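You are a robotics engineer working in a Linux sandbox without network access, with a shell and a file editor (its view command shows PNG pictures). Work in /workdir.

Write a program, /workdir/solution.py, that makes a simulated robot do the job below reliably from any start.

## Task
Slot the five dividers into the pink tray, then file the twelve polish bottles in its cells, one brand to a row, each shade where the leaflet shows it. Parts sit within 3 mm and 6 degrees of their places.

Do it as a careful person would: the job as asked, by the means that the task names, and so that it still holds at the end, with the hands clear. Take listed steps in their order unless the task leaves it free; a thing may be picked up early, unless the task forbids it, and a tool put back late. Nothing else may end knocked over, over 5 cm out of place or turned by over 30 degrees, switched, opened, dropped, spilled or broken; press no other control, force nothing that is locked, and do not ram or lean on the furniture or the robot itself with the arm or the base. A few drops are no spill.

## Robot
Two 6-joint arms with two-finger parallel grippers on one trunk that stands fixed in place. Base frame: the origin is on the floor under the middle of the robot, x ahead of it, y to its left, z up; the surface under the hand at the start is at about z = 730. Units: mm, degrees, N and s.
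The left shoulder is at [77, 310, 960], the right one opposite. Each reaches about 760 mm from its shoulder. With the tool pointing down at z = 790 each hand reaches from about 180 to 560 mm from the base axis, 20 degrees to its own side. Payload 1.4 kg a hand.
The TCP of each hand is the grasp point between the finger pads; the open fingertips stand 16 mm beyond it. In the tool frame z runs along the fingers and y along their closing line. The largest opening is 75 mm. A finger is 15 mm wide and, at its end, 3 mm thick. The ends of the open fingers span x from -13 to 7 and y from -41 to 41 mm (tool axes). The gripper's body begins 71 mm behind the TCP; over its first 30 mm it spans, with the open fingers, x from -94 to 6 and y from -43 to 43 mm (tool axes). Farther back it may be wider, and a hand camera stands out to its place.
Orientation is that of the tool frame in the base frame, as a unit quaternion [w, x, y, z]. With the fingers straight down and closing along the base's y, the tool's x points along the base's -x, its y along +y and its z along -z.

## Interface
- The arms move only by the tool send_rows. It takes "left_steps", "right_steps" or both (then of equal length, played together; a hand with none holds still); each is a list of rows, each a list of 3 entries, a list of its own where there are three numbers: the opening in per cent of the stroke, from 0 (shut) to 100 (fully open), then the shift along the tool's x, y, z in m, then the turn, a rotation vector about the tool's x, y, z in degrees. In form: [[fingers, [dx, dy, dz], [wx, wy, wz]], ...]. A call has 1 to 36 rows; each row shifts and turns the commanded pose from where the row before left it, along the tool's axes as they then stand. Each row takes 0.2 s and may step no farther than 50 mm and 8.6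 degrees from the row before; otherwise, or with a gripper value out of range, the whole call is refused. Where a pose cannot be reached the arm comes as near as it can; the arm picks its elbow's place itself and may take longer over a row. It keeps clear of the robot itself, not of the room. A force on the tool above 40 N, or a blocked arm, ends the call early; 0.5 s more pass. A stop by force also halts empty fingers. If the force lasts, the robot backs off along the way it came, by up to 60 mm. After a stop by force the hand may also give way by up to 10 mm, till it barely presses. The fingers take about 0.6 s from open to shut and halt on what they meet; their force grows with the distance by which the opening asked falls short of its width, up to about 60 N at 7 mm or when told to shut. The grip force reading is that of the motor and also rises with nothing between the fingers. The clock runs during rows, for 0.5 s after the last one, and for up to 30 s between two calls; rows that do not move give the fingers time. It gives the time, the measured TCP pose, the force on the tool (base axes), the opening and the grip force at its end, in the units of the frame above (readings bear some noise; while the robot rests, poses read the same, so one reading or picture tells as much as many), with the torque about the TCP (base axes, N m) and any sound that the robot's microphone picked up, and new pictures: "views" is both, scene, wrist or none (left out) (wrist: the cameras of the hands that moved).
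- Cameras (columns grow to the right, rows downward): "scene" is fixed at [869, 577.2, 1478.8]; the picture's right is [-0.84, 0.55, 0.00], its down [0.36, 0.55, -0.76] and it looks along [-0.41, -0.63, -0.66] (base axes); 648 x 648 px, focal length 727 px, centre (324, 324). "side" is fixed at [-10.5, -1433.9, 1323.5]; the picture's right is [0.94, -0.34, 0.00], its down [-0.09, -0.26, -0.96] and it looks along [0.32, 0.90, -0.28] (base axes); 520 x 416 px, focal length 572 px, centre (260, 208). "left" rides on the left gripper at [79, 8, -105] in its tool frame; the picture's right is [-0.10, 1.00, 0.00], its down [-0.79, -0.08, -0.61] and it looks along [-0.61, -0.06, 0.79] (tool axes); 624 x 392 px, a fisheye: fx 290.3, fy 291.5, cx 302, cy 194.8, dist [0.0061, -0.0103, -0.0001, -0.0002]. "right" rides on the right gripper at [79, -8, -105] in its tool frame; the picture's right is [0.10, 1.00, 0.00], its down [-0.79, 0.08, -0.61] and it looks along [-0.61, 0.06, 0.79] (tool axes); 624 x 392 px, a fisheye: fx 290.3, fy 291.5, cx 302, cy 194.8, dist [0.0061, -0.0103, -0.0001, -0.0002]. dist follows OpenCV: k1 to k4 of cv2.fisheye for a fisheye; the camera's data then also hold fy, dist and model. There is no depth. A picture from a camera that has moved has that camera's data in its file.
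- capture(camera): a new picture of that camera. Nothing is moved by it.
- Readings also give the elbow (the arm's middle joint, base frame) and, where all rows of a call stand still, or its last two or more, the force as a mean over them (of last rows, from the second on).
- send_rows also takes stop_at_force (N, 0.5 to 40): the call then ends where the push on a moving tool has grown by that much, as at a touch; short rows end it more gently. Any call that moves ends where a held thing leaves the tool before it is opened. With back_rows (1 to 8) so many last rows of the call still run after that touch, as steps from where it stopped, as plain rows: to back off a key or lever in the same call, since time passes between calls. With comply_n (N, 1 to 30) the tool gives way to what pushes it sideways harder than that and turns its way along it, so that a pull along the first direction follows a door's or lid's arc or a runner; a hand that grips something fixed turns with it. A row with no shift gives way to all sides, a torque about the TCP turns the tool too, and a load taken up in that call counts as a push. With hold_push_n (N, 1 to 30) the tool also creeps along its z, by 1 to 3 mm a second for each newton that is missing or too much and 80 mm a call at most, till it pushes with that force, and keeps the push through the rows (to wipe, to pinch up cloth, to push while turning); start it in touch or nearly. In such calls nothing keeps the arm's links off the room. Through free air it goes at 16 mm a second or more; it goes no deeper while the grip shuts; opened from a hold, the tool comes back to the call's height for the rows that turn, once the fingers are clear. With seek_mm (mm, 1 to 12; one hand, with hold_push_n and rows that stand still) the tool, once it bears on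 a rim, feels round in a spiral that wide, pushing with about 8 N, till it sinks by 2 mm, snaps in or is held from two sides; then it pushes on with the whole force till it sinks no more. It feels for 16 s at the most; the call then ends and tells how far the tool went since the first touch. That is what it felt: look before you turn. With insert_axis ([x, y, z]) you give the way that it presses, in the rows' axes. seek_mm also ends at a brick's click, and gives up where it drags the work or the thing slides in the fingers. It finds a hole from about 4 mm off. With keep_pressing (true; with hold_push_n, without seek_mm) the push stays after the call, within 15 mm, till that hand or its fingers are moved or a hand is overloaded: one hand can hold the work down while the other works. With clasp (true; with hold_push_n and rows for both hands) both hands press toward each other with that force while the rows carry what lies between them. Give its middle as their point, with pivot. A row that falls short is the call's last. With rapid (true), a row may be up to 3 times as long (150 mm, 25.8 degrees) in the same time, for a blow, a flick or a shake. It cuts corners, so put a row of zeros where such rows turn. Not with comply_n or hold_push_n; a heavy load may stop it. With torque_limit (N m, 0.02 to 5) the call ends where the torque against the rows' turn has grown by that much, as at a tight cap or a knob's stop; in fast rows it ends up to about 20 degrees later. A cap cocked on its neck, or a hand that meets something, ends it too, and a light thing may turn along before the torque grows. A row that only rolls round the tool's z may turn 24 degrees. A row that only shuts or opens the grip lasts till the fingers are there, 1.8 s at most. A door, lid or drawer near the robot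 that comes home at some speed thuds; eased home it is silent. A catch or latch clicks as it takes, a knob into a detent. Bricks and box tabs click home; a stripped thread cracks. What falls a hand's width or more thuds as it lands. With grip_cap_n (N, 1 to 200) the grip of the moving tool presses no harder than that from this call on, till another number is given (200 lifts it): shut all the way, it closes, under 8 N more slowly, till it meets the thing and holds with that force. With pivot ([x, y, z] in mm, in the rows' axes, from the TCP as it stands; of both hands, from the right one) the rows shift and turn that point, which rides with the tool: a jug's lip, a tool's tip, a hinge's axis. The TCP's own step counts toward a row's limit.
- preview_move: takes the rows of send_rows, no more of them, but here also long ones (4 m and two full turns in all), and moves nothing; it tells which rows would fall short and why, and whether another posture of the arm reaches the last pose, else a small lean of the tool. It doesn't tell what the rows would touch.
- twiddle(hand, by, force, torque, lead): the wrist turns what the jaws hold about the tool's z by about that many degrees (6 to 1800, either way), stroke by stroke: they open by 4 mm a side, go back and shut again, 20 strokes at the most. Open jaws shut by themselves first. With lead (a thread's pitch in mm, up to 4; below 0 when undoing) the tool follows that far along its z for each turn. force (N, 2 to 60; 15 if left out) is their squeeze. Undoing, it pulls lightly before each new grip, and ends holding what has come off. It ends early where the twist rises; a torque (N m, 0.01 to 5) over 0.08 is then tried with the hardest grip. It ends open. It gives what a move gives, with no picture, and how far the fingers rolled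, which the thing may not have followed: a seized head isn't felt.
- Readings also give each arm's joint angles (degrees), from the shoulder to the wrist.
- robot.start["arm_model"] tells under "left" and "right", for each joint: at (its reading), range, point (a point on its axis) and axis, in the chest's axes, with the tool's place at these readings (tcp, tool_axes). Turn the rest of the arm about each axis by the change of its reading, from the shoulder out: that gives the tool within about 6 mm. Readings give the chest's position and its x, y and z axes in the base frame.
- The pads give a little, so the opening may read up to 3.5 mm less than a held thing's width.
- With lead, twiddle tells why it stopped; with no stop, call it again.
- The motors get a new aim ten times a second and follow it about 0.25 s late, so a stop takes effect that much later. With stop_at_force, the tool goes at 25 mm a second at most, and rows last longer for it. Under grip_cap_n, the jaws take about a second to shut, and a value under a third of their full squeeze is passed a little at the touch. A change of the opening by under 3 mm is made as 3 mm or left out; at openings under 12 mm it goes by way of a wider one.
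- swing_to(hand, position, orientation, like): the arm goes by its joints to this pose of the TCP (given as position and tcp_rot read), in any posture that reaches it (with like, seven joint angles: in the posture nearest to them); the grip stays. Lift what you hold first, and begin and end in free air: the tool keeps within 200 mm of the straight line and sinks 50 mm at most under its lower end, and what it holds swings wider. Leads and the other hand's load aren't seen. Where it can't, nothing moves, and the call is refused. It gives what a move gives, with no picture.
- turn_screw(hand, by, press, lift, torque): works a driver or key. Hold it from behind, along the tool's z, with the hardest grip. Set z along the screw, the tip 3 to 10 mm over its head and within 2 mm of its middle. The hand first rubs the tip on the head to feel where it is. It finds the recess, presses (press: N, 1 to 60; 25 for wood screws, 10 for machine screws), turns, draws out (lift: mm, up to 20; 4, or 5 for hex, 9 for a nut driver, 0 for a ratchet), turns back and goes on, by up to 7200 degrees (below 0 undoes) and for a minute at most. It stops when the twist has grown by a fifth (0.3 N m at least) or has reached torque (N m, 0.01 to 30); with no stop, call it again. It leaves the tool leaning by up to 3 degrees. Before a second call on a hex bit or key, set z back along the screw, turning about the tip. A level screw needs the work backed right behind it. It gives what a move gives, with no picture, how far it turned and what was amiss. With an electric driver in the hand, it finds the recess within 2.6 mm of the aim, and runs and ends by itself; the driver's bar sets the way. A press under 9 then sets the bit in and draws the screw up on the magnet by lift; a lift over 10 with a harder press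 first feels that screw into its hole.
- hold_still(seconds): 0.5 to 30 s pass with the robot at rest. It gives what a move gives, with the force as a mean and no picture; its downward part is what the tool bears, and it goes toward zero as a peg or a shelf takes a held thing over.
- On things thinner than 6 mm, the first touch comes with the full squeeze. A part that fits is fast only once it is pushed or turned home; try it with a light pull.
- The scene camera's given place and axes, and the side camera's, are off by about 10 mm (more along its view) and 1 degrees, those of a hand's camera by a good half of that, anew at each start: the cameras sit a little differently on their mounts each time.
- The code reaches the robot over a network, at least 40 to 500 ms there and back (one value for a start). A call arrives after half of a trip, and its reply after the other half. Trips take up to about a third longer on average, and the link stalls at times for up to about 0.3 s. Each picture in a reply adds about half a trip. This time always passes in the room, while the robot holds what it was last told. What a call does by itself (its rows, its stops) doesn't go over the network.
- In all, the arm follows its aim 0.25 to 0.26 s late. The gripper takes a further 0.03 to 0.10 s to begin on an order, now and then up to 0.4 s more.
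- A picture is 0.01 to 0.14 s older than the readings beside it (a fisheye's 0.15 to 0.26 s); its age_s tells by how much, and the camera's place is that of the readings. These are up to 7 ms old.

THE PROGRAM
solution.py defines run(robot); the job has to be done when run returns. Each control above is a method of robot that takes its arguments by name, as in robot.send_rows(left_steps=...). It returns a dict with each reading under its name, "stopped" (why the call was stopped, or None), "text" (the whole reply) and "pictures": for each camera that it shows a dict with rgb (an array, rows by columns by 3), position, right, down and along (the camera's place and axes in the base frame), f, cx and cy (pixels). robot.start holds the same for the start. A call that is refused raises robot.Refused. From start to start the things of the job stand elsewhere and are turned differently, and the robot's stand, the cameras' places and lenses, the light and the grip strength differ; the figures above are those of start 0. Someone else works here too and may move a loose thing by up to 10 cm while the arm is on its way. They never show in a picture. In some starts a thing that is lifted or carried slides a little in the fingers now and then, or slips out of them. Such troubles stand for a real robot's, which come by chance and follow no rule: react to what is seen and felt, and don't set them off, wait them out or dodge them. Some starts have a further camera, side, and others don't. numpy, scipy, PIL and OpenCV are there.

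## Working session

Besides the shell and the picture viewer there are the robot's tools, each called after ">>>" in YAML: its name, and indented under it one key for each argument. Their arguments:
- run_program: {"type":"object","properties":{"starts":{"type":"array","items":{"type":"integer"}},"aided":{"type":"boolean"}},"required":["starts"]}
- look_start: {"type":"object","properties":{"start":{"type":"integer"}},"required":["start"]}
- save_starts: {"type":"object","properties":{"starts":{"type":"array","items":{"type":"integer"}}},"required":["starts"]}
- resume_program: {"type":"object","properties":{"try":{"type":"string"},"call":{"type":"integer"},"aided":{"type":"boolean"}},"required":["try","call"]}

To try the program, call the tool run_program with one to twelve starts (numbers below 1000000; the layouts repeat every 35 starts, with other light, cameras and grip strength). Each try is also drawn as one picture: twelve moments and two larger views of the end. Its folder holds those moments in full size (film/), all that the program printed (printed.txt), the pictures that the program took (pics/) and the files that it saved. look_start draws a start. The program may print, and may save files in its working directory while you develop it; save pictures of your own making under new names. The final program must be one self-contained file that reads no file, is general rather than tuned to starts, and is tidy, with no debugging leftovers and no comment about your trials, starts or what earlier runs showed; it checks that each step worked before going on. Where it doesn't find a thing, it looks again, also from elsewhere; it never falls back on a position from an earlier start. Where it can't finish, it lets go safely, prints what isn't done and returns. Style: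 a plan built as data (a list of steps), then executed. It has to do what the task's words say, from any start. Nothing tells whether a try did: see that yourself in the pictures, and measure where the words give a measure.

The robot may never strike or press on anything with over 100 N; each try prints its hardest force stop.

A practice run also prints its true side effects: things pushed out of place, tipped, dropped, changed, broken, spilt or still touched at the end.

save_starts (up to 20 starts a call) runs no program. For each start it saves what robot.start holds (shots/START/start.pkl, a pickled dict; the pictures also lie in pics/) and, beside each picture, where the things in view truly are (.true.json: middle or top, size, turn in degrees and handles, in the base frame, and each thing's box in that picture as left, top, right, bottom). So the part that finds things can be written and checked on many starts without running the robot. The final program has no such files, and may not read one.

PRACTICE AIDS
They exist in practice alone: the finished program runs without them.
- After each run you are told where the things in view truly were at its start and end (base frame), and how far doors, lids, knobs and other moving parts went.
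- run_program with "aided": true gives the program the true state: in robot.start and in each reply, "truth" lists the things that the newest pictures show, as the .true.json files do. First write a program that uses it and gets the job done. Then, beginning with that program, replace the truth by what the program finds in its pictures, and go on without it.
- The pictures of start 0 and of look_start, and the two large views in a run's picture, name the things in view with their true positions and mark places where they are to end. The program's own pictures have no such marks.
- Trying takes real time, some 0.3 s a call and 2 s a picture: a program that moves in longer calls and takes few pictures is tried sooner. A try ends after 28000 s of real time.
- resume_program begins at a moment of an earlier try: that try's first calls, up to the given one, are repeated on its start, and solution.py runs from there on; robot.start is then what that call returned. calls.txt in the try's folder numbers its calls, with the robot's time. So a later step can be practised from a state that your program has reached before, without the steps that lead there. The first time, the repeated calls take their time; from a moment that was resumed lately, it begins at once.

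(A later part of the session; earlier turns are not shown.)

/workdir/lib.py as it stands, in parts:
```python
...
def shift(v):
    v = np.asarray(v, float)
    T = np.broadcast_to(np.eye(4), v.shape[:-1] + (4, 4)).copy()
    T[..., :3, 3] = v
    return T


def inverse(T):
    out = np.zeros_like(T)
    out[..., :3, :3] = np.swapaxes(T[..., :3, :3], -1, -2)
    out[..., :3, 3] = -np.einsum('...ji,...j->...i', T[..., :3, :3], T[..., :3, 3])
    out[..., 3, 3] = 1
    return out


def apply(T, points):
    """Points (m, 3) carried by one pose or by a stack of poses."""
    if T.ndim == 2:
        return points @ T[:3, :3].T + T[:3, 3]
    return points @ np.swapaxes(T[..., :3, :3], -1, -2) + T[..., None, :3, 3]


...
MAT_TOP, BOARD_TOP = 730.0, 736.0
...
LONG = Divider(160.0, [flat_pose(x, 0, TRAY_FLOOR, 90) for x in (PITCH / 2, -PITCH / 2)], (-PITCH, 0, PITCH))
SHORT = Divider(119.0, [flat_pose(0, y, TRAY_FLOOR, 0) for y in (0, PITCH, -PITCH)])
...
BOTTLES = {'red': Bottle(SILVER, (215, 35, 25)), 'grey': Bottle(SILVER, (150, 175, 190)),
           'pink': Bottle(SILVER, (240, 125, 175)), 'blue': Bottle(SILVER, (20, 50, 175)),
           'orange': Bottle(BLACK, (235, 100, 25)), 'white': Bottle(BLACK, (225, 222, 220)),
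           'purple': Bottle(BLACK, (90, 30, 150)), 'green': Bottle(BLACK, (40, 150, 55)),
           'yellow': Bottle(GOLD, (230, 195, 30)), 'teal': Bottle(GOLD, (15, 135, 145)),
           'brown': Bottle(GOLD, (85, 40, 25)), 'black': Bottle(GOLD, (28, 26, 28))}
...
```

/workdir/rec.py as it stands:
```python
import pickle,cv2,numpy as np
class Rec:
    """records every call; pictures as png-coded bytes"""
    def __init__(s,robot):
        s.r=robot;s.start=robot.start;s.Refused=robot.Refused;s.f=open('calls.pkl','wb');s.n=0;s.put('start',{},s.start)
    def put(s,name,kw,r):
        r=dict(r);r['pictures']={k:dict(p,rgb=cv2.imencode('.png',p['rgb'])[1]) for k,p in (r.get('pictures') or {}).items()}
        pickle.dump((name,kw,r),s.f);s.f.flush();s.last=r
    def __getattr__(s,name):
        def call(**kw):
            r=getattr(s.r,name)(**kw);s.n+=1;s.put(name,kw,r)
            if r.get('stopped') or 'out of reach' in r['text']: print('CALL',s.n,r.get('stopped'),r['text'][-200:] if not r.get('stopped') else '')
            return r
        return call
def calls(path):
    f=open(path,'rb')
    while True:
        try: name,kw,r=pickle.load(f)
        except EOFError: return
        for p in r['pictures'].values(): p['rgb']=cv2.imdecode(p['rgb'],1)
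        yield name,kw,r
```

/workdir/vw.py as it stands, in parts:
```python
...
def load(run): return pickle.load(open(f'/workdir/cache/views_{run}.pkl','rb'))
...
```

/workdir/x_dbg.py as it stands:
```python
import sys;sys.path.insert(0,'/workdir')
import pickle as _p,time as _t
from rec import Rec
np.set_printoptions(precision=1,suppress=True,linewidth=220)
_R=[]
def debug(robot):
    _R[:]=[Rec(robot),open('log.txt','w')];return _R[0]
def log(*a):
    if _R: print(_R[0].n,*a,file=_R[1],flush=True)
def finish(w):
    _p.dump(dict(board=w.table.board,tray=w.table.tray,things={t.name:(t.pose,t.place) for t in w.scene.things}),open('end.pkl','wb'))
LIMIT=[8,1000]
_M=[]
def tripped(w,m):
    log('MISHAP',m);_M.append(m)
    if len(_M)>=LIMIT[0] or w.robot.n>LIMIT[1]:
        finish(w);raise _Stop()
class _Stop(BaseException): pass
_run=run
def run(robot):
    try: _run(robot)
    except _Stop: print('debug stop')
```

```bash
cd /workdir && cat src/b_view.py src/d_hand.py src/x_dbg.py; cat t105.py; cat t73.py
```

```text
# ------------------------------------------------------------------ views

CAMERA_AXES = ('right', 'down', 'along')


class View:
    """One picture with its lens and its camera's pose."""

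    def __init__(self, picture):
        self.rgb = np.ascontiguousarray(picture['rgb'])
        self.pose = frame(picture['position'], *(picture[k] for k in CAMERA_AXES))
        self.focal = np.array([picture['f'], picture.get('fy', picture['f'])])
        self.centre = np.array([picture['cx'], picture['cy']])
        self.dist = picture['dist'] if picture.get('model') == 'fisheye' else None
        self.gain = np.ones(3, np.float32)
        self.clear = np.zeros(self.rgb.shape[:2], np.uint8)
        self.clear[2:-2, 2:-2] = 1
        if self.dist is not None:
            rows, columns = np.ogrid[:self.rgb.shape[0], :self.rgb.shape[1]]
            self.clear[np.hypot(columns - self.centre[0], rows - self.centre[1]) > 1.05 * self.focal[0]] = 0

    @property
    def eye(self):
        return self.pose[:3, 3]

    def moved(self, T):
        view = copy.copy(self)
        view.pose, view.tray = T @ self.pose, T @ self.tray
        return view

    def project(self, points, pose=None):
        pose = self.pose if pose is None else pose
        d = (points - pose[:3, 3]) @ pose[:3, :3]
        if self.dist is None:
            scale = 1 / np.maximum(d[..., 2], 1e-3)
        else:
            r = np.maximum(np.hypot(d[..., 0], d[..., 1]), 1e-9)
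            angle = np.minimum(np.arctan2(r, d[..., 2]), 1.6)
            a2, k = angle * angle, self.dist
            scale = angle * (1 + a2 * (k[0] + a2 * (k[1] + a2 * (k[2] + a2 * k[3])))) / r
        return self.centre + self.focal * d[..., :2] * scale[..., None]

    def lookup(self, image, pixels, mode=cv2.INTER_LINEAR):
        """Values of an image of this view's size at pixels (..., 2); zero outside it."""
        flat = pixels.reshape(-1, 2).astype(np.float32)
        count = len(flat)
        padded = np.zeros((max(1, -(-count // 1024)) * 1024, 2), np.float32)
        padded[:count] = flat
        values = cv2.remap(image, padded.reshape(-1, 1024, 2), None, mode)
        return values.reshape((-1,) + image.shape[2:])[:count].reshape(pixels.shape[:-1] + image.shape[2:])

    def colours(self, pixels):
        return self.lookup(self.rgb, pixels).astype(np.float32) * self.gain

    def shows(self, pixels):
        return self.lookup(self.clear, pixels, cv2.INTER_NEAREST) > 0

    def blank(self, bodies):
        """Mark the parts of the picture that convex bodies cover."""
        covered = np.zeros_like(self.clear)
        for points in bodies:
            cv2.fillConvexPoly(covered, cv2.convexHull(self.project(points).round().astype(np.int32)), 1)
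        self.clear = self.clear * (cv2.dilate(covered, np.ones((3, 3), np.uint8)) == 0)

    def scale_at(self, point):
        """Pixels per millimetre at a point."""
        return self.focal[0] / np.linalg.norm(point - self.eye, axis=-1)


@dataclass
class Outline:
    """Points on a model's edges, the edges' directions, and the side on which the model lies."""
    points: np.ndarray
    along: np.ndarray
    inward: np.ndarray
    kinds: np.ndarray

    @staticmethod
    def line(a, b, inward, kind, spacing=4.0, trim=2.0):
        a, b = np.asarray(a, float), np.asarray(b, float)
        length = np.linalg.norm(b - a)
        at = np.linspace(trim, length - trim, max(2, int(length / spacing)))[:, None]
        along = np.tile((b - a) / length, (len(at), 1))
        return Outline(a + at * along, along, np.tile(np.asarray(inward, float), (len(at), 1)), np.full(len(at), kind))

    @staticmethod
    def join(parts):
        return Outline(*(np.concatenate([getattr(p, k) for p in parts]) for k in ('points', 'along', 'inward', 'kinds')))

    def placed(self, T):
        return Outline(apply(T, self.points), self.along @ T[:3, :3].T, self.inward @ T[:3, :3].T, self.kinds)

    def only(self, keep):
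        return Outline(self.points[keep], self.along[keep], self.inward[keep], self.kinds[keep])


class Profiles:
    """Colours on short lines across an outline, at half-pixel steps from outside to inside."""
    PAD = 8

    def __init__(self, view, outline, reach):
        self.pixels = view.project(outline.points)
        tangent = unit(view.project(outline.points + 0.1 * outline.along) - self.pixels)
        self.normals = np.stack([-tangent[:, 1], tangent[:, 0]], 1)
        inward = view.project(outline.points + 0.1 * outline.inward) - self.pixels
        self.normals *= np.where((inward * self.normals).sum(1) < 0, -1, 1)[:, None]
        steps = int(np.ceil(2 * reach)) + self.PAD
        offsets = np.arange(-steps, steps + 1) / 2
        self.lines = self.pixels[:, None] + offsets[None, :, None] * self.normals[:, None]
        self.colours = view.colours(self.lines)
        self.offsets = offsets[self.PAD:-self.PAD]
        shown = view.shows(self.lines)
        self.shown = self.at(shown, -4) & self.at(shown, 4)

    def at(self, values, half_pixels):
        """Values along the lines, taken that much farther inside than each candidate offset."""
        return values[:, self.PAD + half_pixels:values.shape[1] - self.PAD + half_pixels]

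    def rise(self, values, half_pixels=2):
        return self.at(values, half_pixels) - self.at(values, -half_pixels)

    def white_ridge(self, widths):
        """How plainly a white band, on each line so many pixels wide, has its middle at each offset."""
        white, widths = self.colours.min(-1), np.clip(np.round(0.9 * widths), 2, 6).astype(int)
        score = np.zeros((len(white), len(self.offsets)))
        for half in np.unique(widths):
            rising = self.at(white, 2 - half) - self.at(white, -2 - half)
            falling = self.at(white, half - 2) - self.at(white, half + 2)
            score[widths == half] = np.sqrt(np.maximum(rising, 0) * np.maximum(falling, 0))[widths == half]
        return score * self.at(white > 0.75 * self.colours.max(-1), 0)

    def best(self, score, least):
        """Which lines hold an edge, and the pixel at which each has it."""
        score = score * self.shown
        peak = score.argmax(1)
        top = score.max(1, keepdims=True)
        near = np.abs(np.arange(score.shape[1]) - peak[:, None]) <= 5
        weight = np.maximum(score - 0.6 * top, 0) * near
        offset = (weight * self.offsets).sum(1) / np.maximum(weight.sum(1), 1e-9)
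        found = (top[:, 0] > least) & (peak > 0) & (peak < score.shape[1] - 1)
        return found, self.pixels + offset[:, None] * self.normals


def solve(residuals, x, prior, softness, noise=1.0, rounds=4):
    """Robust Gauss-Newton fit of x, which a prior (an information matrix) draws toward zero.

    Returns x, its information matrix and the residuals that are left."""
    x = np.array(x, float)
    for _ in range(rounds):
        r = residuals(x)
        J = np.stack([(residuals(x + step) - r) / 0.01 for step in 0.01 * np.eye(len(x))], 1)
        weight = 1 / (1 + (r / softness) ** 2) / noise ** 2
        information = J.T @ (J * weight[:, None]) + prior
        x -= np.linalg.solve(information, J.T @ (weight * r) + prior @ x)
    return x, information, residuals(x)


def loose(*deviations):
    """Information matrix of independent values with these standard deviations."""
    return np.diag(1 / np.square(np.hstack(deviations).astype(float)))
# -------------------------------------------------------------------- hand

STROKE = 75.0
FINGER_OUTER = np.array([[6, 2.75, 16], [6.4, 7.3, -11.4], [7.6, 13.3, -29], [7.8, 19.7, -45]])
FINGER_INNER = np.array([[-5.5, 0, 16], [-25.1, 0.4, -7], [-45.8, 1.9, -30]])


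def on_finger(points, finger, width):
    """Points given from a finger's pad outward, in the tool frame."""
    return np.asarray(points, float) * [1, finger, 1] + finger * width / 2 * Y


def finger_outline(width):
    lines = []
    for finger in (-1, 1):
        for edge, inward in ((FINGER_OUTER, -finger * Y), (FINGER_INNER, finger * Y)):
            points = on_finger(edge, finger, width)
            lines += [Outline.line(a, b, inward, 'finger', 2, 1.5) for a, b in zip(points, points[1:])]
        lines.append(Outline.line(*on_finger([[6, 0, 16], FINGER_OUTER[0]], finger, width), -Z, 'finger', 1, 1.3))
    return Outline.join(lines)


def fit_mount(views, nominal):
    """The camera's pose in the tool frame, from the edges of the open fingers in its pictures."""
    outline, x = finger_outline(STROKE), np.zeros(6)
    for reach in (24, 16, 10, 6, 3, 2):
        matches = []
        for view in views:
            view.pose = nominal @ nudged(np.eye(4), x)
            lines = Profiles(view, outline, reach)
            light = lines.colours.max(-1)
            found, pixels = lines.best(-lines.rise(light) * (lines.at(light, 6) < 80) * (lines.at(light, -6) > 90), 25)
            matches.append((view, outline.points[found], pixels[found], lines.normals[found]))

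        def residuals(x):
            mount = nominal @ nudged(np.eye(4), x)
            return np.concatenate([((view.project(points, mount) - pixels) * normals).sum(1)
                                   for view, points, pixels, normals in matches])

        x = solve(residuals, x, loose(4, 4, 8, 0.4, 0.4, 0.4), max(0.4, reach / 6))[0]
    return nominal @ nudged(np.eye(4), x)


def hide_hand(view, tool, width):
    """Mark the part of a wrist picture that the fingers and the gripper's body cover."""
    pieces = [grid([-94, 10], np.linspace(-46, 46, 5), [-52, -100])]
    for finger in (-1, 1):
        tip = [[6, 0, 16], [-6, 0, 16], [6, 3, 16], [6.5, 7.5, -11], [6.5, 0, -11], [-29, 0, -11]]
        root = tip[3:] + [[8, 20, -45], [8, 25, -56], [8, 25, -72], [-30, 25, -72], [8, 0, -72], [-90, 0, -55]]
        pieces += [on_finger(tip, finger, width), on_finger(root, finger, width)]
    view.blank(apply(tool, piece) for piece in pieces)


def finger_balls():
    """Balls (x, y, z, radius) that fill a finger, from its pad outward."""
    balls = []
    for z in (14, 8, 1, -7, -16, -26, -37, -48):
        radius = max(2.0, np.interp(-z, -FINGER_OUTER[:, 2], FINGER_OUTER[:, 1]) / 2)
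        front, back = 6.5 - radius, np.interp(-z, [-16, 30, 55], [-6, -50, -94]) + 1.4 * radius
        balls += [[x, radius, z, radius] for x in np.linspace(front, back, int((front - back) / max(8, 2 * radius)) + 2)]
    return np.array(balls + [[x, 12, -62, 13] for x in (-5, -25)])


FINGER_BALLS = finger_balls()
BODY_BALLS = np.array([[x, y, -70, 16] for x in np.linspace(-80, -6, 5) for y in (-29, -10, 10, 29)]
                      + [[-44, 0, z, 31] for z in (-100, -130)]
                      + [[x, 0, -118, 11] for x in (0, 20, 40, 60)], float)
LINK_BALLS = {2: np.array([[x, 0, 60, 38] for x in np.linspace(45, 245, 5)]),
              4: np.array([[x, 0, 0, 35] for x in (0, 32, 64)], float)}


def carried(T, balls):
    """Balls (..., m, 4) moved by a stack of poses."""
    centres = apply(T, balls[..., :3])
    return np.concatenate([centres, np.broadcast_to(balls[..., 3:], centres.shape[:-1] + (1,))], -1)


def hand_balls(side, width):
    """Balls that fill the hand, in the tool frame, for one opening or for each of several."""
    shut = np.vstack([FINGER_BALLS, FINGER_BALLS * [1, -1, 1, 1], BODY_BALLS, [[85, -9 * side, -113, 20]]])
    finger = np.repeat([1, -1, 0], [len(FINGER_BALLS), len(FINGER_BALLS), len(BODY_BALLS) + 1])
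    return shut + np.multiply.outer(width, np.outer(finger, [0, 0.5, 0, 0]))
"""held things: believed centre against truth, by camera-placed hand poses; t105 RUN a b [calls to draw]"""
import sys
from vw import *
np.set_printoptions(precision=1,suppress=True,linewidth=220)
run=sys.argv[1];a,b=map(int,sys.argv[2:4]);A=load(run);H=dict(pickle.load(open(f'cache/truth_{run}.pkl','rb')))
T0=[t for t in H[min(H)] if 'divider' in t['name']];o=np.array(min(t['centre'] for t in T0 if t['name']=='long divider'))
M=A[0]['board']@inverse(shift([o[0]+125,o[1]-85,BOARD_TOP]));ims=[]
for r in A:
    if a<=r['n']<=b and r['held']:
        sh=BOTTLES.get(r['held']) or (LONG if 'long' in r['held'] else SHORT);p=r['tool']@r['hold'];c=apply(p,sh.middle)
        t=min([t for t in H[r['n']] if 'centre' in t],key=lambda t:np.linalg.norm(apply(M,np.array(t['centre'],float))-c));e=apply(M,np.array(t['centre'],float))-c
        print(r['n'],r['held'],'true-believed (own axes)',e@p[:3,:3],'tilt %d/%.1f'%(t['tilt'],np.degrees(np.arccos(p[2,2]))),'z %.0f'%p[2,3])
        if str(r['n']) in sys.argv[4:]:
            v=view(r);P=apply(p,sh.outline.points) if r['held'] not in BOTTLES else apply(p,sh.outline(apply(inverse(p),v.eye),2).points)
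            ims.append(draw(v,[(P,(0,255,0))],3,(200,90,400,390)))
if ims: save(ims,3)
"""views of a run with pose, saved for offline work: cache/views_RUN.pkl"""
import sys,pickle,rp,numpy as np,cv2
run=sys.argv[1];L=rp.own(run);R=[];W=[]
ini=L.Worker.__init__;pbh=L.Table.place_by_hand
def init(s,r): ini(s,r);W.append(s)
def place(tb,view,arm,q):
    w=W[0];t0=tb.tray;tool=arm.pose_at(q);doubt=arm.errors.doubt(q);v=pbh(tb,view,arm,q)
    f=sys._getframe(1);by=[]
    while f and len(by)<6: by.append(f.f_code.co_name);f=f.f_back
    R.append(dict(n=arm.robot.n,arm=arm.name,q=q,guess=tool,doubt=doubt,mount=arm.mount,width=arm.width,png=cv2.imencode('.png',v.rgb)[1],focal=v.focal,centre=v.centre,dist=v.dist,gain=v.gain,pose=v.pose,tool=v.tool,t0=t0,t1=tb.tray,board=tb.board,by=by,
        held=w.held and w.held.name,hold=w.hold,things={t.name:t.pose for t in w.scene.things} if w.scene else {},truth=getattr(arm.robot,'last',{}).get('truth')))
    return v
L.Worker.__init__=init;L.Table.place_by_hand=place;L.tripped=lambda *a:None;L.print=lambda *a:None
rp.replay(run,9999,L,True)
pickle.dump(R,open(f'cache/views_{run}.pkl','wb'));print(run,len(R))cat: src/x_dbg.py: No such file or directory
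```

```bash
cd /workdir && cat x_dbg.py; cat vw.py; cat lg; ls runs | tail -20
```

```text
import sys;sys.path.insert(0,'/workdir')
import pickle as _p,time as _t
from rec import Rec
np.set_printoptions(precision=1,suppress=True,linewidth=220)
_R=[]
def debug(robot):
    _R[:]=[Rec(robot),open('log.txt','w')];return _R[0]
def log(*a):
    if _R: print(_R[0].n,*a,file=_R[1],flush=True)
def finish(w):
    _p.dump(dict(board=w.table.board,tray=w.table.tray,things={t.name:(t.pose,t.place) for t in w.scene.things}),open('end.pkl','wb'))
LIMIT=[8,1000]
_M=[]
def tripped(w,m):
    log('MISHAP',m);_M.append(m)
    if len(_M)>=LIMIT[0] or w.robot.n>LIMIT[1]:
        finish(w);raise _Stop()
class _Stop(BaseException): pass
_run=run
def run(robot):
    try: _run(robot)
    except _Stop: print('debug stop')
import pickle,cv2
from lib import *
def load(run): return pickle.load(open(f'/workdir/cache/views_{run}.pkl','rb'))
def view(r):
    p=dict(rgb=cv2.imdecode(r['png'],1),position=r['pose'][:3,3],right=r['pose'][:3,0],down=r['pose'][:3,1],along=r['pose'][:3,2],f=r['focal'][0],fy=r['focal'][1],cx=r['centre'][0],cy=r['centre'][1],dist=r['dist'],model='fisheye')
    v=View(p);v.gain=r['gain'];v.tool=r['tool'];v.tray=r['t1'];hide_hand(v,v.tool,r['width']);return v
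def draw(v,sets,z=2,box=None):
    im=cv2.resize(np.clip(v.rgb*v.gain,0,255).astype(np.uint8),None,fx=z,fy=z,interpolation=cv2.INTER_CUBIC)
    for P,c in sets:
        for u in (v.project(P) if P.shape[-1]==3 else P): cv2.circle(im,tuple(int(round(k)) for k in ((u+.5)*z-.5)*16),max(12,int(5*z)),c,-1,cv2.LINE_AA,4)
    return im if box is None else im[box[1]*z:box[3]*z,box[0]*z:box[2]*z]
def save(ims,cols=2,f='v/a.png'):
    h=max(i.shape[0] for i in ims);w=max(i.shape[1] for i in ims);rows=-(-len(ims)//cols);o=np.zeros((rows*h,cols*w,3),np.uint8)
    for k,i in enumerate(ims): o[k//cols*h:k//cols*h+i.shape[0],k%cols*w:k%cols*w+i.shape[1]]=i
    cv2.imwrite(f,o[...,::-1])
#!/bin/bash
# lg run from to : compact log
awk -v a=${2:-0} -v b=${3:-99999} '$1>=a && $1<=b' runs/$1/log.txt | grep -v ' found ' | sed -E 's/ +/ /g; s/\[ /[/g; s/ \]/]/g; s/-0\.([] ])/0\1/g; s/\.([] ])/\1/g'
025_start17
025_start26
026_start0
026_start1
026_start12
026_start19
026_start5
026_start8
027_start0
027_start1
027_start21
027_start29
027_start6
027_start8
028_start365
028_start368
028_start372
028_start374
028_start378
028_start381
```

```bash
cd /workdir && export OMP_NUM_THREADS=1 OPENBLAS_NUM_THREADS=1; ./lg 028_start381 36 75; python3 t105.py 028_start381 36 80
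```

```text
36 look left b0.66 t0.79 trim [0.4 1.5 -0.3 -0.1 0 -0.3] tray [21.9 -0.1 0.9]
36 MOVE long divider 1 left 5.1 grip [25.8 0 27.2] [-0.4 0 -0.9] to [540.4 56.2 740] [0 0 1]
39 look left b0.66 t0.64 trim [-0.2 0.4 -0.2 0 -0.1 0] tray [21.2 -0.4 1.2]
39 recognise long divider 1 [-0.3 2.5 0 0 0 -0.1] 0.89 80
40 take long divider 1 miss [0.4 0.7 0.2 -0.1 0.5 -0.2] q [22.4 30.4 119.9 20.7 68.8 -63.1]
41 width 1.6/2.0
44 look left b0.53 t0.85 trim [0.6 0.7 -0.2 0 0.2 0] tray [22.7 -0.3 0.7]
44 held [-1.8 0.1 0.8 0 0 0] 0.32 15 w 1.7
44 over [0.7 -1 -2.4 0.7 0 -1.4]
46 look left b0.53 t0.73 trim [0.3 -0.2 -0.1 0 0.1 -0.1] tray [22.7 -0.4 0.7]
46 held [-1 0.6 0.5 0.1 0 0.2] 0.21 14 w 1.5
46 down 1 [-1.4 -1.3 3 -1.4 -1.5 3.8] felt [-0.5 -1.6 3.5]
49 look left b0.53 t0.77 trim [0.3 -0.2 0.3 0 0 0] tray [22.8 -0.4 0.8]
49 held [-1 0.4 0.4 0.1 0 0.2] 0.25 14 w 1.5
49 down 1 [-0.1 0.1 0.8 -0.1 0.1 0.7] felt [0.1 0.3 0]
50 down 2 [-4.2 3.1 2.9 -4.2 1.7 0.7] felt [-4.2 2.4 1.8]
51 down 3 [-2.3 -0.8 14.8 -2.4 -1.1 10.3] felt [-2.4 -1 12.5]
53 look left b0.54 t0.87 trim [0.2 -0.3 -0.1 0 0.1 -0.1] tray [23.4 2.2 0.2]
53 held [-0.7 0.5 0.3 0.1 0 0.3] 0.32 15 w 1.5
55 look left b0.53 t0.77 trim [0.1 0.2 -0.4 0 0 0] tray [23.4 2.7 0.3]
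55 held [-0.1 0.1 0 0 0 0] 0.16 15 w 1.5
55 down 1 [-0.2 -0.9 2.7 -0.2 -1.5 2.7] felt [-0.2 -1.3 3.2]
58 look left b0.55 t0.73 trim [0.1 0.2 0 0 0 0] tray [23.4 2.6 0.2]
58 held [-0.1 0 0 0 0 0.1] 0.16 15 w 1.5
58 down 1 [0.8 0.8 0.3 0.8 1.1 0.8] felt [0.7 1.1 0.2]
59 down 2 [-4 1.6 12.2 -4 1.4 10.3] felt [-4 1.5 11.2]
61 look left b0.53 t0.84 trim [0.3 0.1 -0.1 0.1 0.1 0] tray [23.4 2 0.2]
61 held [-0.2 0 0.1 0 0 0.1] 0.42 14 w 1.5
63 look left b0.55 t0.77 trim [0.3 0.1 -0.1 0 0 0] tray [23.4 2.2 0.2]
63 held [0 -0.2 0 0 0 -0.1] 0.25 14 w 1.5
63 down 1 [1.1 0.2 0 1.1 0.6 0.9] felt [1.3 0.6 0.4]
64 down 2 [-3.5 3.1 1.3 -3.6 1.9 -0.4] felt [-3.5 2.5 0.5]
65 down 3 [-3.1 -1.7 14 -3.1 -1.8 9.3] felt [-3.1 -1.8 11.6]
67 look left b0.53 t0.87 trim [0.3 -0.3 -0.2 0 0.1 0] tray [23.2 4.9 0.3]
67 held [0.3 0 -0.1 0 0 -0.1] 0.36 15 w 1.5
69 look left b0.53 t0.79 trim [-0.1 -0.2 -0.1 0 0.1 0] tray [23.2 5.1 0.4]
69 held [-0.1 0.1 0 0 0 -0.1] 0.24 15 w 1.5
69 down 1 [-0.4 -1.8 6.8 -0.4 -1.5 7.2] felt [-0.2 -2 6.9]
72 look left b0.54 t0.75 trim [0.4 0 -0.2 0 0 -0.1] tray [23 4.7 0.1]
72 held [0 0 0 0 0 -0.1] 0.24 15 w 1.5
72 down 1 [1.1 0.4 -1 1.1 0.9 -0.6] felt [0.4 1.5 -0.6]
73 down 2 [-4.1 1 11.8 -4.2 1.3 9.8] felt [-4.1 1.2 10.8]
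75 look left b0.54 t0.85 trim [0 -0.1 -0.1 0 0 0] tray [22.5 4.8 -0.1]
75 held [-0.1 -0.1 0 0 0 0] 0.44 15 w 1.5
75 MISHAP the long divider 1 would not go in
44 long divider 1 true-believed (own axes) [-1.1  1.4 -4. ] tilt 2/2.5 z 800
46 long divider 1 true-believed (own axes) [ 2.   1.3 -6.4] tilt 4/2.6 z 776
49 long divider 1 true-believed (own axes) [ 1.8  0.8 -6.7] tilt 4/2.9 z 774
53 long divider 1 true-believed (own axes) [ 1.7  0.7 -5.6] tilt 5/1.7 z 803
55 long divider 1 true-believed (own axes) [ 1.9  1.7 -5.6] tilt 3/2.9 z 776
58 long divider 1 true-believed (own axes) [ 2.2  1.6 -6.4] tilt 4/2.7 z 774
61 long divider 1 true-believed (own axes) [ 3.   1.5 -6.2] tilt 4/2.1 z 801
63 long divider 1 true-believed (own axes) [ 2.3  1.1 -6.3] tilt 4/2.5 z 773
67 long divider 1 true-believed (own axes) [ 2.8  1.2 -5.7] tilt 5/1.6 z 803
69 long divider 1 true-believed (own axes) [ 2.4  2.  -5.9] tilt 3/2.8 z 780
72 long divider 1 true-believed (own axes) [ 1.9  1.5 -6.1] tilt 3/2.7 z 772
75 long divider 1 true-believed (own axes) [ 1.6  1.4 -5.5] tilt 4/2.1 z 802
77 long divider 1 true-believed (own axes) [ 2.3  1.8 -5.5] tilt 4/2.4 z 801
79 long divider 1 true-believed (own axes) [ 1.9  1.2 -5.8] tilt 3/3.1 z 776
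```

```bash
cd /workdir && export OMP_NUM_THREADS=1 OPENBLAS_NUM_THREADS=1; ls cache | grep views_ ; time (for s in 365 368 372 378; do echo 028_start$s; done | xargs -P2 -n1 python3 t73.py)
```

```text
views_024_start0.pkl
views_024_start17.pkl
views_024_start26.pkl
views_024_start4.pkl
views_024_start5.pkl
views_024_start8.pkl
views_026_start0.pkl
views_026_start1.pkl
views_026_start12.pkl
views_026_start19.pkl
views_026_start5.pkl
views_026_start8.pkl
views_027_start0.pkl
views_027_start29.pkl
views_028_start374.pkl
views_028_start381.pkl
028_start368 96
028_start365 182
028_start372 157
028_start378 146
real	2m27.288s
user	4m21.883s
sys	0m0.908s
```

```bash
cd /workdir && export OMP_NUM_THREADS=1 OPENBLAS_NUM_THREADS=1; cat > t106.py <<'E'
"""per carry: truth of the held thing in the (camera-placed) tool frame relative to the planned hold"""
import sys
from vw import *
np.set_printoptions(precision=1,suppress=True,linewidth=220)
for run in sys.argv[1:]:
    A=load(run);H=dict(pickle.load(open(f'cache/truth_{run}.pkl','rb')))
    T0=[t for t in H[min(H)] if 'divider' in t['name']];o=np.array(min(t['centre'] for t in T0 if t['name']=='long divider'))
    M=A[0]['board']@inverse(shift([o[0]+125,o[1]-85,BOARD_TOP]));last=None;line=''
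    print(run)
    for r in A:
        if r['held']!=last and line: print(line);line=''
        if r['held'] and r['held']!='black':
            sh=BOTTLES.get(r['held']) or (LONG if 'long' in r['held'] else SHORT)
            if r['held']!=last: h0=r['hold'];line='%4d %-16s'%(r['n'],r['held'])
            p=r['tool']@h0;c=apply(p,sh.middle)
            t=min([t for t in H[r['n']] if 'centre' in t],key=lambda t:np.linalg.norm(apply(M,np.array(t['centre'],float))-c));e=apply(M,np.array(t['centre'],float))-c
            if len(line)<150: line+=' (%.0f,%.0f,%.0f|%d)'%(*e,t['tilt']-np.degrees(np.arccos(p[2,2])))
        last=r['held']
    print(line)
E
python3 t106.py 028_start365 028_start368 028_start372 028_start374 028_start378 028_start381 | sed 's/-0\([,|]\)/0\1/g'
```

```text
028_start365
  35 long divider 1   (-1,-3,1|0) (-2,-4,0|0)
  49 long divider 2   (-1,0,0|0) (-2,0,0|0)
  63 short divider 1  (0,0,1|0) (-1,0,1|0)
  77 short divider 2  (0,2,0|0) (-1,2,0|0)
  91 short divider 3  (0,3,0|0) (0,3,0|0)
 123 blue             (-2,4,1|0) (-2,5,0|0)
 143 pink             (-1,0,1|0) (0,-1,1|0) (-1,-3,1|0)
 165 grey             (-1,1,-2|0) (0,2,-2|0) (0,2,-2|0)
 188 red              (-1,-2,-1|0) (-1,-5,-1|0) (-1,-5,-1|0)
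 204 green            (-2,3,2|0) (-1,4,1|0)
 216 purple           (-2,-2,-1|0) (0,-1,-1|0)
 235 purple           (-2,-1,1|0) (0,0,0|0)
 249 white            (-1,-1,1|0) (1,-3,1|0) (1,-2,1|0)
 265 orange           (0,0,0|0) (1,2,0|0)
 311 brown            (2,2,1|0) (1,2,1|0) (2,1,1|0)
 334 teal             (0,1,1|0) (1,0,1|0)
 354 yellow           (1,3,-2|0) (1,2,-2|0) (1,1,-2|0) (1,3,-2|0) (1,2,-2|0)
 382 yellow           (1,1,1|0) (0,1,0|0) (1,2,1|0)
 457 purple           (-1,-1,0|0) (0,-1,0|0) (0,-1,-1|0)
 479 purple           (-1,-1,0|0) (-1,0,0|0) (0,0,0|0)

028_start368
  35 long divider 1   (-1,-4,1|0) (-2,-3,1|0) (-1,-3,1|0) (-1,-3,1|0) (-1,-3,1|0)
  58 long divider 2   (-1,-1,1|0) (0,-1,1|0)
  72 short divider 1  (0,1,-1|0) (1,0,-1|0) (0,1,0|0)
  89 short divider 2  (1,1,-1|0) (2,1,0|0) (1,1,-1|0) (1,1,-1|0)
 109 short divider 3  (1,0,0|0) (1,0,0|0)

028_start372
  35 long divider 1   (-2,-1,1|0) (-1,-1,1|0) (-2,-1,1|0) (-1,1,1|0) (-2,0,0|0) (-2,0,0|0)
  61 long divider 2   (-1,1,-1|0) (-2,1,0|0)
  76 short divider 1  (-1,-1,1|0) (-2,0,0|0) (-2,0,1|0)
  93 short divider 2  (-1,0,1|0) (-1,1,2|0)
 107 short divider 3  (-2,1,1|0) (-2,2,0|0)
 140 blue             (-2,2,1|0) (-3,3,1|0) (-3,3,1|0)
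 163 pink             (0,-2,1|0) (-1,-1,1|0)
 183 grey             (-2,1,2|0) (-1,-1,1|0)
 202 grey             (-1,4,0|0) (-2,4,0|0)
 221 grey             (-2,2,2|0) (-2,1,2|0) (-2,1,2|0)
 244 red              (-4,-1,2|0) (-4,-1,2|0) (-4,-1,1|0) (-4,-1,1|0)
 270 red              (-1,0,1|0) (-1,-1,1|0)
 283 green            (0,1,-1|0) (1,0,-1|0)
 296 purple           (-1,-1,-1|0) (0,-1,-2|0) (0,-1,-2|0)
 318 purple           (-2,0,1|0) (-2,0,1|0) (-1,0,1|0) (-2,0,0|0)
 338 white            (-1,-1,0|0) (-1,-1,1|0) (0,-1,1|0)
 354 orange           (-1,-1,0|0) (-1,-1,0|0) (-1,0,1|0)
 402 brown            (2,0,2|0) (2,0,1|0)
 422 teal             (0,1,0|0) (0,0,1|0) (0,0,1|0)
 445 yellow           (-1,1,0|0) (0,0,0|0)

028_start374
  35 long divider 1   (-1,-3,-1|0) (-1,-3,-1|0) (-1,-3,-1|0) (-1,-3,-1|0) (-1,-2,-3|0) (-1,-3,-1|0) (-1,-3,-1|0) (-2,-3,-1|0) (-1,-3,-1|0) (-1,-3,-1|0)
  73 long divider 2   (-2,-1,1|0) (-3,-2,0|0) (-3,-2,0|0)
  90 short divider 1  (-3,-1,2|0) (-4,-2,1|0) (-4,-2,2|0) (-4,-2,2|0) (-3,-2,2|0) (-3,-2,2|0) (-4,-2,2|0) (-4,-2,1|0) (-3,-2,2|0) (-3,-1,1|0) (-3,-1,2|0)
 160 short divider 2  (-2,1,1|0) (-1,2,1|0) (-1,1,1|0) (-1,1,1|0) (-1,2,0|0)
 182 short divider 3  (-1,3,1|0) (-2,3,0|0) (-2,3,1|0)
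 224 pink             (-2,2,2|0) (-2,2,2|0) (-2,3,2|0)
 247 grey             (-2,1,1|0) (-1,1,1|0)
 266 grey             (0,4,1|0) (0,5,0|0)
 286 grey             (-2,0,1|0) (-2,1,1|0) (-3,1,1|0)
 308 blue             (-2,0,2|0) (-2,4,2|0) (-2,4,1|0)
 330 blue             (-1,1,1|0) (-1,1,0|0)
 349 red              (-3,0,1|0) (-2,1,0|0)
 362 purple           (-1,1,0|0) (-1,3,-1|0) (0,4,-1|0) (0,4,-1|0)
 381 white            (-1,1,0|0) (0,2,-1|0)
 393 green            (1,1,-1|0) (2,1,-1|0) (3,0,0|0) (3,0,-1|0)
 412 orange           (-1,2,1|0) (0,3,1|0) (0,4,0|0)
 435 brown            (2,2,0|0) (3,2,-1|0)
 455 teal             (0,3,2|0) (-1,4,2|0)
 528 yellow           (4,2,-2|0) (2,1,-2|0) (2,1,-2|0)
 551 yellow           (1,1,0|0) (2,2,1|0)
 582 yellow           (2,2,0|0) (1,2,0|0)

028_start378
  34 orange           (-2,1,0|0) (-2,0,-1|0)
  56 long divider 1   (0,3,-1|0) (-1,3,-1|0)
  70 long divider 2   (-1,1,1|0) (-1,2,1|0) (-1,1,0|0) (-1,2,1|0) (0,0,1|0) (-1,1,1|0) (-1,0,1|0) (-2,1,1|0)
  99 short divider 1  (0,-1,1|0) (0,-1,0|0) (1,-1,0|0)
 116 short divider 2  (1,0,1|0) (1,1,1|0)
 130 short divider 3  (0,1,1|0) (0,1,1|0)
 162 red              (-1,0,2|0) (-1,-1,1|0)
 183 grey             (-1,-1,1|0) (-1,0,1|0)
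 210 pink             (-1,0,0|0) (-2,0,0|0) (-2,0,0|0)
 233 blue             (0,0,1|0) (-1,2,1|0) (1,3,1|0)
 249 orange           (0,1,0|0) (0,1,0|0) (2,1,0|0) (1,1,0|0) (1,1,0|0)
 276 orange           (-1,2,0|0) (2,4,0|0)
 289 white            (0,0,0|0) (1,1,0|0) (1,1,0|0)
 305 purple           (2,2,0|0) (2,2,0|0) (3,1,0|0)
 321 green            (1,1,1|0) (1,1,-1|0) (1,1,0|0)
 353 yellow           (0,0,1|0) (1,0,0|0)
 373 teal             (0,2,0|0) (2,2,1|0)
 393 brown            (1,0,1|0) (1,0,1|0)

028_start381
  44 long divider 1   (-1,-1,-4|0) (-1,0,-6|1) (-1,0,-7|1) (-1,0,-6|3) (-1,-1,-6|0) (-1,-1,-6|1) (-1,0,-6|1) (-1,-1,-6|1) (-1,0,-6|3) (-1,0,-6|0)
 189 long divider 1   (-2,-2,13|0) (-3,-2,13|0) (-2,0,13|0) (-3,-1,12|0) (-2,0,13|0) (-2,0,12|0) (-2,0,12|0) (-3,-1,13|0) (-2,0,12|0) (-3,-1,12|0)
```

```bash
cd /workdir; export OMP_NUM_THREADS=1 OPENBLAS_NUM_THREADS=1; grep -n MISHAP runs/028_start368/log.txt | head -3; n=$(grep MISHAP runs/028_start368/log.txt | head -1 | cut -d' ' -f1); ./lg 028_start368 $((n-6)) $((n+4)); cat rec.py; python3 - <<E
import pickle
f=open('runs/028_start368/calls.pkl','rb');R=[]
while True:
    try:R.append(pickle.load(f))
    except EOFError:break
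print(len(R),type(R[1]),[type(x) for x in R[1]])
for r in R[$n-2:$n+3]:
    rep=[x for x in r if isinstance(x,dict) and 'text' in x]
    if rep: print(r[0],rep[0]['text'][:900],'\n')
E
```

```text
161:162 MISHAP the right arm stopped short: stopped in row 5 (right hand): the held thing left the tool; the commanded pose is now the measured one
162:164 MISHAP the black slipped out of the fingers
207:227 MISHAP the fingers did not get round the blue
156 look left b0.53 t0.81 trim [-0.1 0.1 0.1 0 0 0.1] tray [58.7 1.5 -0.3]
156 recognise black [2.9 -1.8 0 0 0 -1.2] 0.44 244
156 MOVE black right 3.2 grip [-7.8 0 64.5] [0.9 0 -0.5] to [326 223 736] [0 0 1]
159 look right b0.77 t0.79 trim [0.5 0.2 0.3 0.1 0.1 0.1] tray [60.8 2 -0.5]
159 recognise black [-0.5 2.5 0 0 0 0] 0.73 94
160 take black miss [0.6 -1.4 -0.3 0.4 0.1 -0.1] q [17.4 54.2 89.6 42.5 61.8 73.2]
161 width 16.6/17.0
162 MISHAP the right arm stopped short: stopped in row 5 (right hand): the held thing left the tool; the commanded pose is now the measured one
164 MISHAP the black slipped out of the fingers
import pickle,cv2,numpy as np
class Rec:
    """records every call; pictures as png-coded bytes"""
    def __init__(s,robot):
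        s.r=robot;s.start=robot.start;s.Refused=robot.Refused;s.f=open('calls.pkl','wb');s.n=0;s.put('start',{},s.start)
    def put(s,name,kw,r):
        r=dict(r);r['pictures']={k:dict(p,rgb=cv2.imencode('.png',p['rgb'])[1]) for k,p in (r.get('pictures') or {}).items()}
        pickle.dump((name,kw,r),s.f);s.f.flush();s.last=r
    def __getattr__(s,name):
        def call(**kw):
            r=getattr(s.r,name)(**kw);s.n+=1;s.put(name,kw,r)
            if r.get('stopped') or 'out of reach' in r['text']: print('CALL',s.n,r.get('stopped'),r['text'][-200:] if not r.get('stopped') else '')
            return r
        return call
def calls(path):
    f=open(path,'rb')
    while True:
        try: name,kw,r=pickle.load(f)
        except EOFError: return
        for p in r['pictures'].values(): p['rgb']=cv2.imdecode(p['rgb'],1)
        yield name,kw,r
303 <class 'tuple'> [<class 'str'>, <class 'dict'>, <class 'dict'>]
send_rows time_s: 435.5
left_position: [266.1, 506.7, 981.4]
left_tcp_rot: [0.006, -0.385, 0.923, 0.001]
left_wrist_force: [0.8, 0.0, -1.5]
left_wrist_torque: [0.06, -0.04, 0.08]
left_width: 74.8
left_finger_force: 0.0
left_joint angles: [-45.2, 13.3, 0.0, 89.2, 76.7, 89.8, 0.1]
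left_elbow: [117.1, 356.9, 1216.9]
right_position: [400.2, -72.2, 754.2]
right_tcp_rot: [-0.211, 0.465, 0.849, 0.133]
right_wrist_force: [-1.8, -1.2, 1.6]
right_wrist_torque: [-0.01, 0.01, 0.05]
right_width: 30.2
right_finger_force: 0.1
right_joint angles: [17.4, 54.2, 0.0, 89.6, 42.5, 61.8, 73.2]
right_elbow: [283.1, -230.1, 1114.0]
right joints allow a turn about the tool's z of: [40.0, -200.0]
chest position: [0.0, -0.1, 959.9]
chest axes: [[1.0, 0.0, 0.0], [0.0, 1.0, 0.0], [0.0, 0.0, 1.0]] 

send_rows time_s: 437.2
left_position: [266.1, 506.8, 981.5]
left_tcp_rot: [0.007, -0.385, 0.923, 0.001]
left_wrist_force: [0.8, -0.3, -1.7]
left_mean force: [0.96, 0.01, -2.02]
left_wrist_torque: [0.05, -0.03, 0.05]
left_width: 74.8
left_finger_force: 0.1
left_joint angles: [-45.2, 13.3, 0.0, 89.2, 76.7, 89.8, 0.1]
left_elbow: [117.1, 356.9, 1216.9]
right_position: [400.8, -72.5, 754.6]
right_tcp_rot: [-0.21, 0.467, 0.849, 0.134]
right_wrist_force: [2.7, 0.3, -0.9]
right_mean force: [3.28, 0.47, -0.31]
right_wrist_torque: [-0.03, 0.06, -0.04]
right_width: 16.6
right_finger_force: 54.3
right_joint angles: [17.3, 54.1, 0.0, 89.6, 42.5, 61.8, 73.4]
right_elbow: [283.0, -230.0, 1115.1]
right joints allow a turn about the tool's z of: [40.0, -200.0]
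chest position: [0.0, -0.1, 959.9]
chest axes: [[1.0, 0.0, 0.0], [0.0, 1.0, 0.0], [0.0, 0.0, 1.0]] 

send_rows time_s: 439.5
left_position: [266.5, 507.1, 981.3]
left_tcp_rot: [0.007, -0.385, 0.923, 0.002]
left_wrist_force: [0.1, -0.6, 0.6]
left_wrist_torque: [0.0, -0.01, 0.02]
left_width: 74.8
left_finger_force: 0.1
left_joint angles: [-45.2, 13.4, 0.0, 89.2, 76.6, 89.9, 0.1]
left_elbow: [117.1, 356.9, 1216.9]
right_position: [402.4, -73.7, 784.6]
right_tcp_rot: [-0.209, 0.468, 0.848, 0.135]
right_wrist_force: [0.1, -0.4, -0.7]
right_wrist_torque: [0.0, 0.01, -0.01]
right_width: 0.0
right_finger_force: 39.7
right_joint angles: [17.1, 50.0, 0.0, 89.4, 46.6, 61.8, 73.3]
right_elbow: [272.0, -235.2, 1130.1]
right joints allow a turn about the tool's z of: [40.0, -200.0]
chest position: [0.0, -0.1, 959.9]
chest axes: [[1.0, 0.0, 0.0], [0.0, 1.0, 0.0], [0.0, 0.0, 1.0]]
stopped in row 5 (right hand): the held thing left the tool; the commanded pose is now the measured one 

send_rows time_s: 441.5
left_position: [266.5, 507.0, 981.4]
left_tcp_rot: [0.007, -0.385, 0.923, 0.001]
left_wrist_force: [1.5, 0.0, -0.2]
left_wrist_torque: [0.04, -0.01, -0.01]
left_width: 74.8
left_finger_force: 0.0
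left_joint angles: [-45.2, 13.4, 0.0, 89.2, 76.6, 89.8, 0.1]
left_elbow: [117.1, 356.9, 1216.9]
right_position: [403.0, -74.4, 823.2]
right_tcp_rot: [-0.207, 0.468, 0.848, 0.137]
right_wrist_force: [-0.4, 0.1, -2.6]
right_wrist_torque: [0.01, -0.04, -0.05]
right_width: 0.0
right_finger_force: 39.1
right_joint angles: [16.9, 45.3, 0.0, 88.0, 52.6, 61.8, 73.2]
right_elbow: [259.0, -239.1, 1146.1]
right joints allow a turn about the tool's z of: [40.0, -200.0]
chest position: [0.0, -0.1, 959.9]
chest axes: [[1.0, 0.0, 0.0], [0.0, 1.0, 0.0], [0.0, 0.0, 1.0]] 

swing_to time_s: 442.6
left_position: [266.5, 507.0, 981.4]
left_tcp_rot: [0.007, -0.385, 0.923, 0.001]
left_wrist_force: [1.1, -0.3, -0.4]
left_wrist_torque: [0.01, -0.02, -0.01]
left_width: 74.8
left_finger_force: 0.0
left_joint angles: [-45.2, 13.4, 0.0, 89.2, 76.6, 89.8, 0.1]
left_elbow: [117.1, 356.9, 1216.9]
right_position: [402.9, -74.0, 822.5]
right_tcp_rot: [-0.208, 0.467, 0.849, 0.137]
right_wrist_force: [0.9, 0.8, 0.7]
right_wrist_torque: [0.0, -0.02, 0.01]
right_width: 0.0
right_finger_force: 39.9
right_joint angles: [17.0, 45.4, 0.0, 88.0, 52.5, 61.8, 73.2]
right_elbow: [258.9, -239.0, 1145.1]
chest position: [0.0, -0.1, 959.9]
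chest axes: [[1.0, 0.0, 0.0], [0.0, 1.0, 0.0], [0.0, 0.0, 1.0]] 
```

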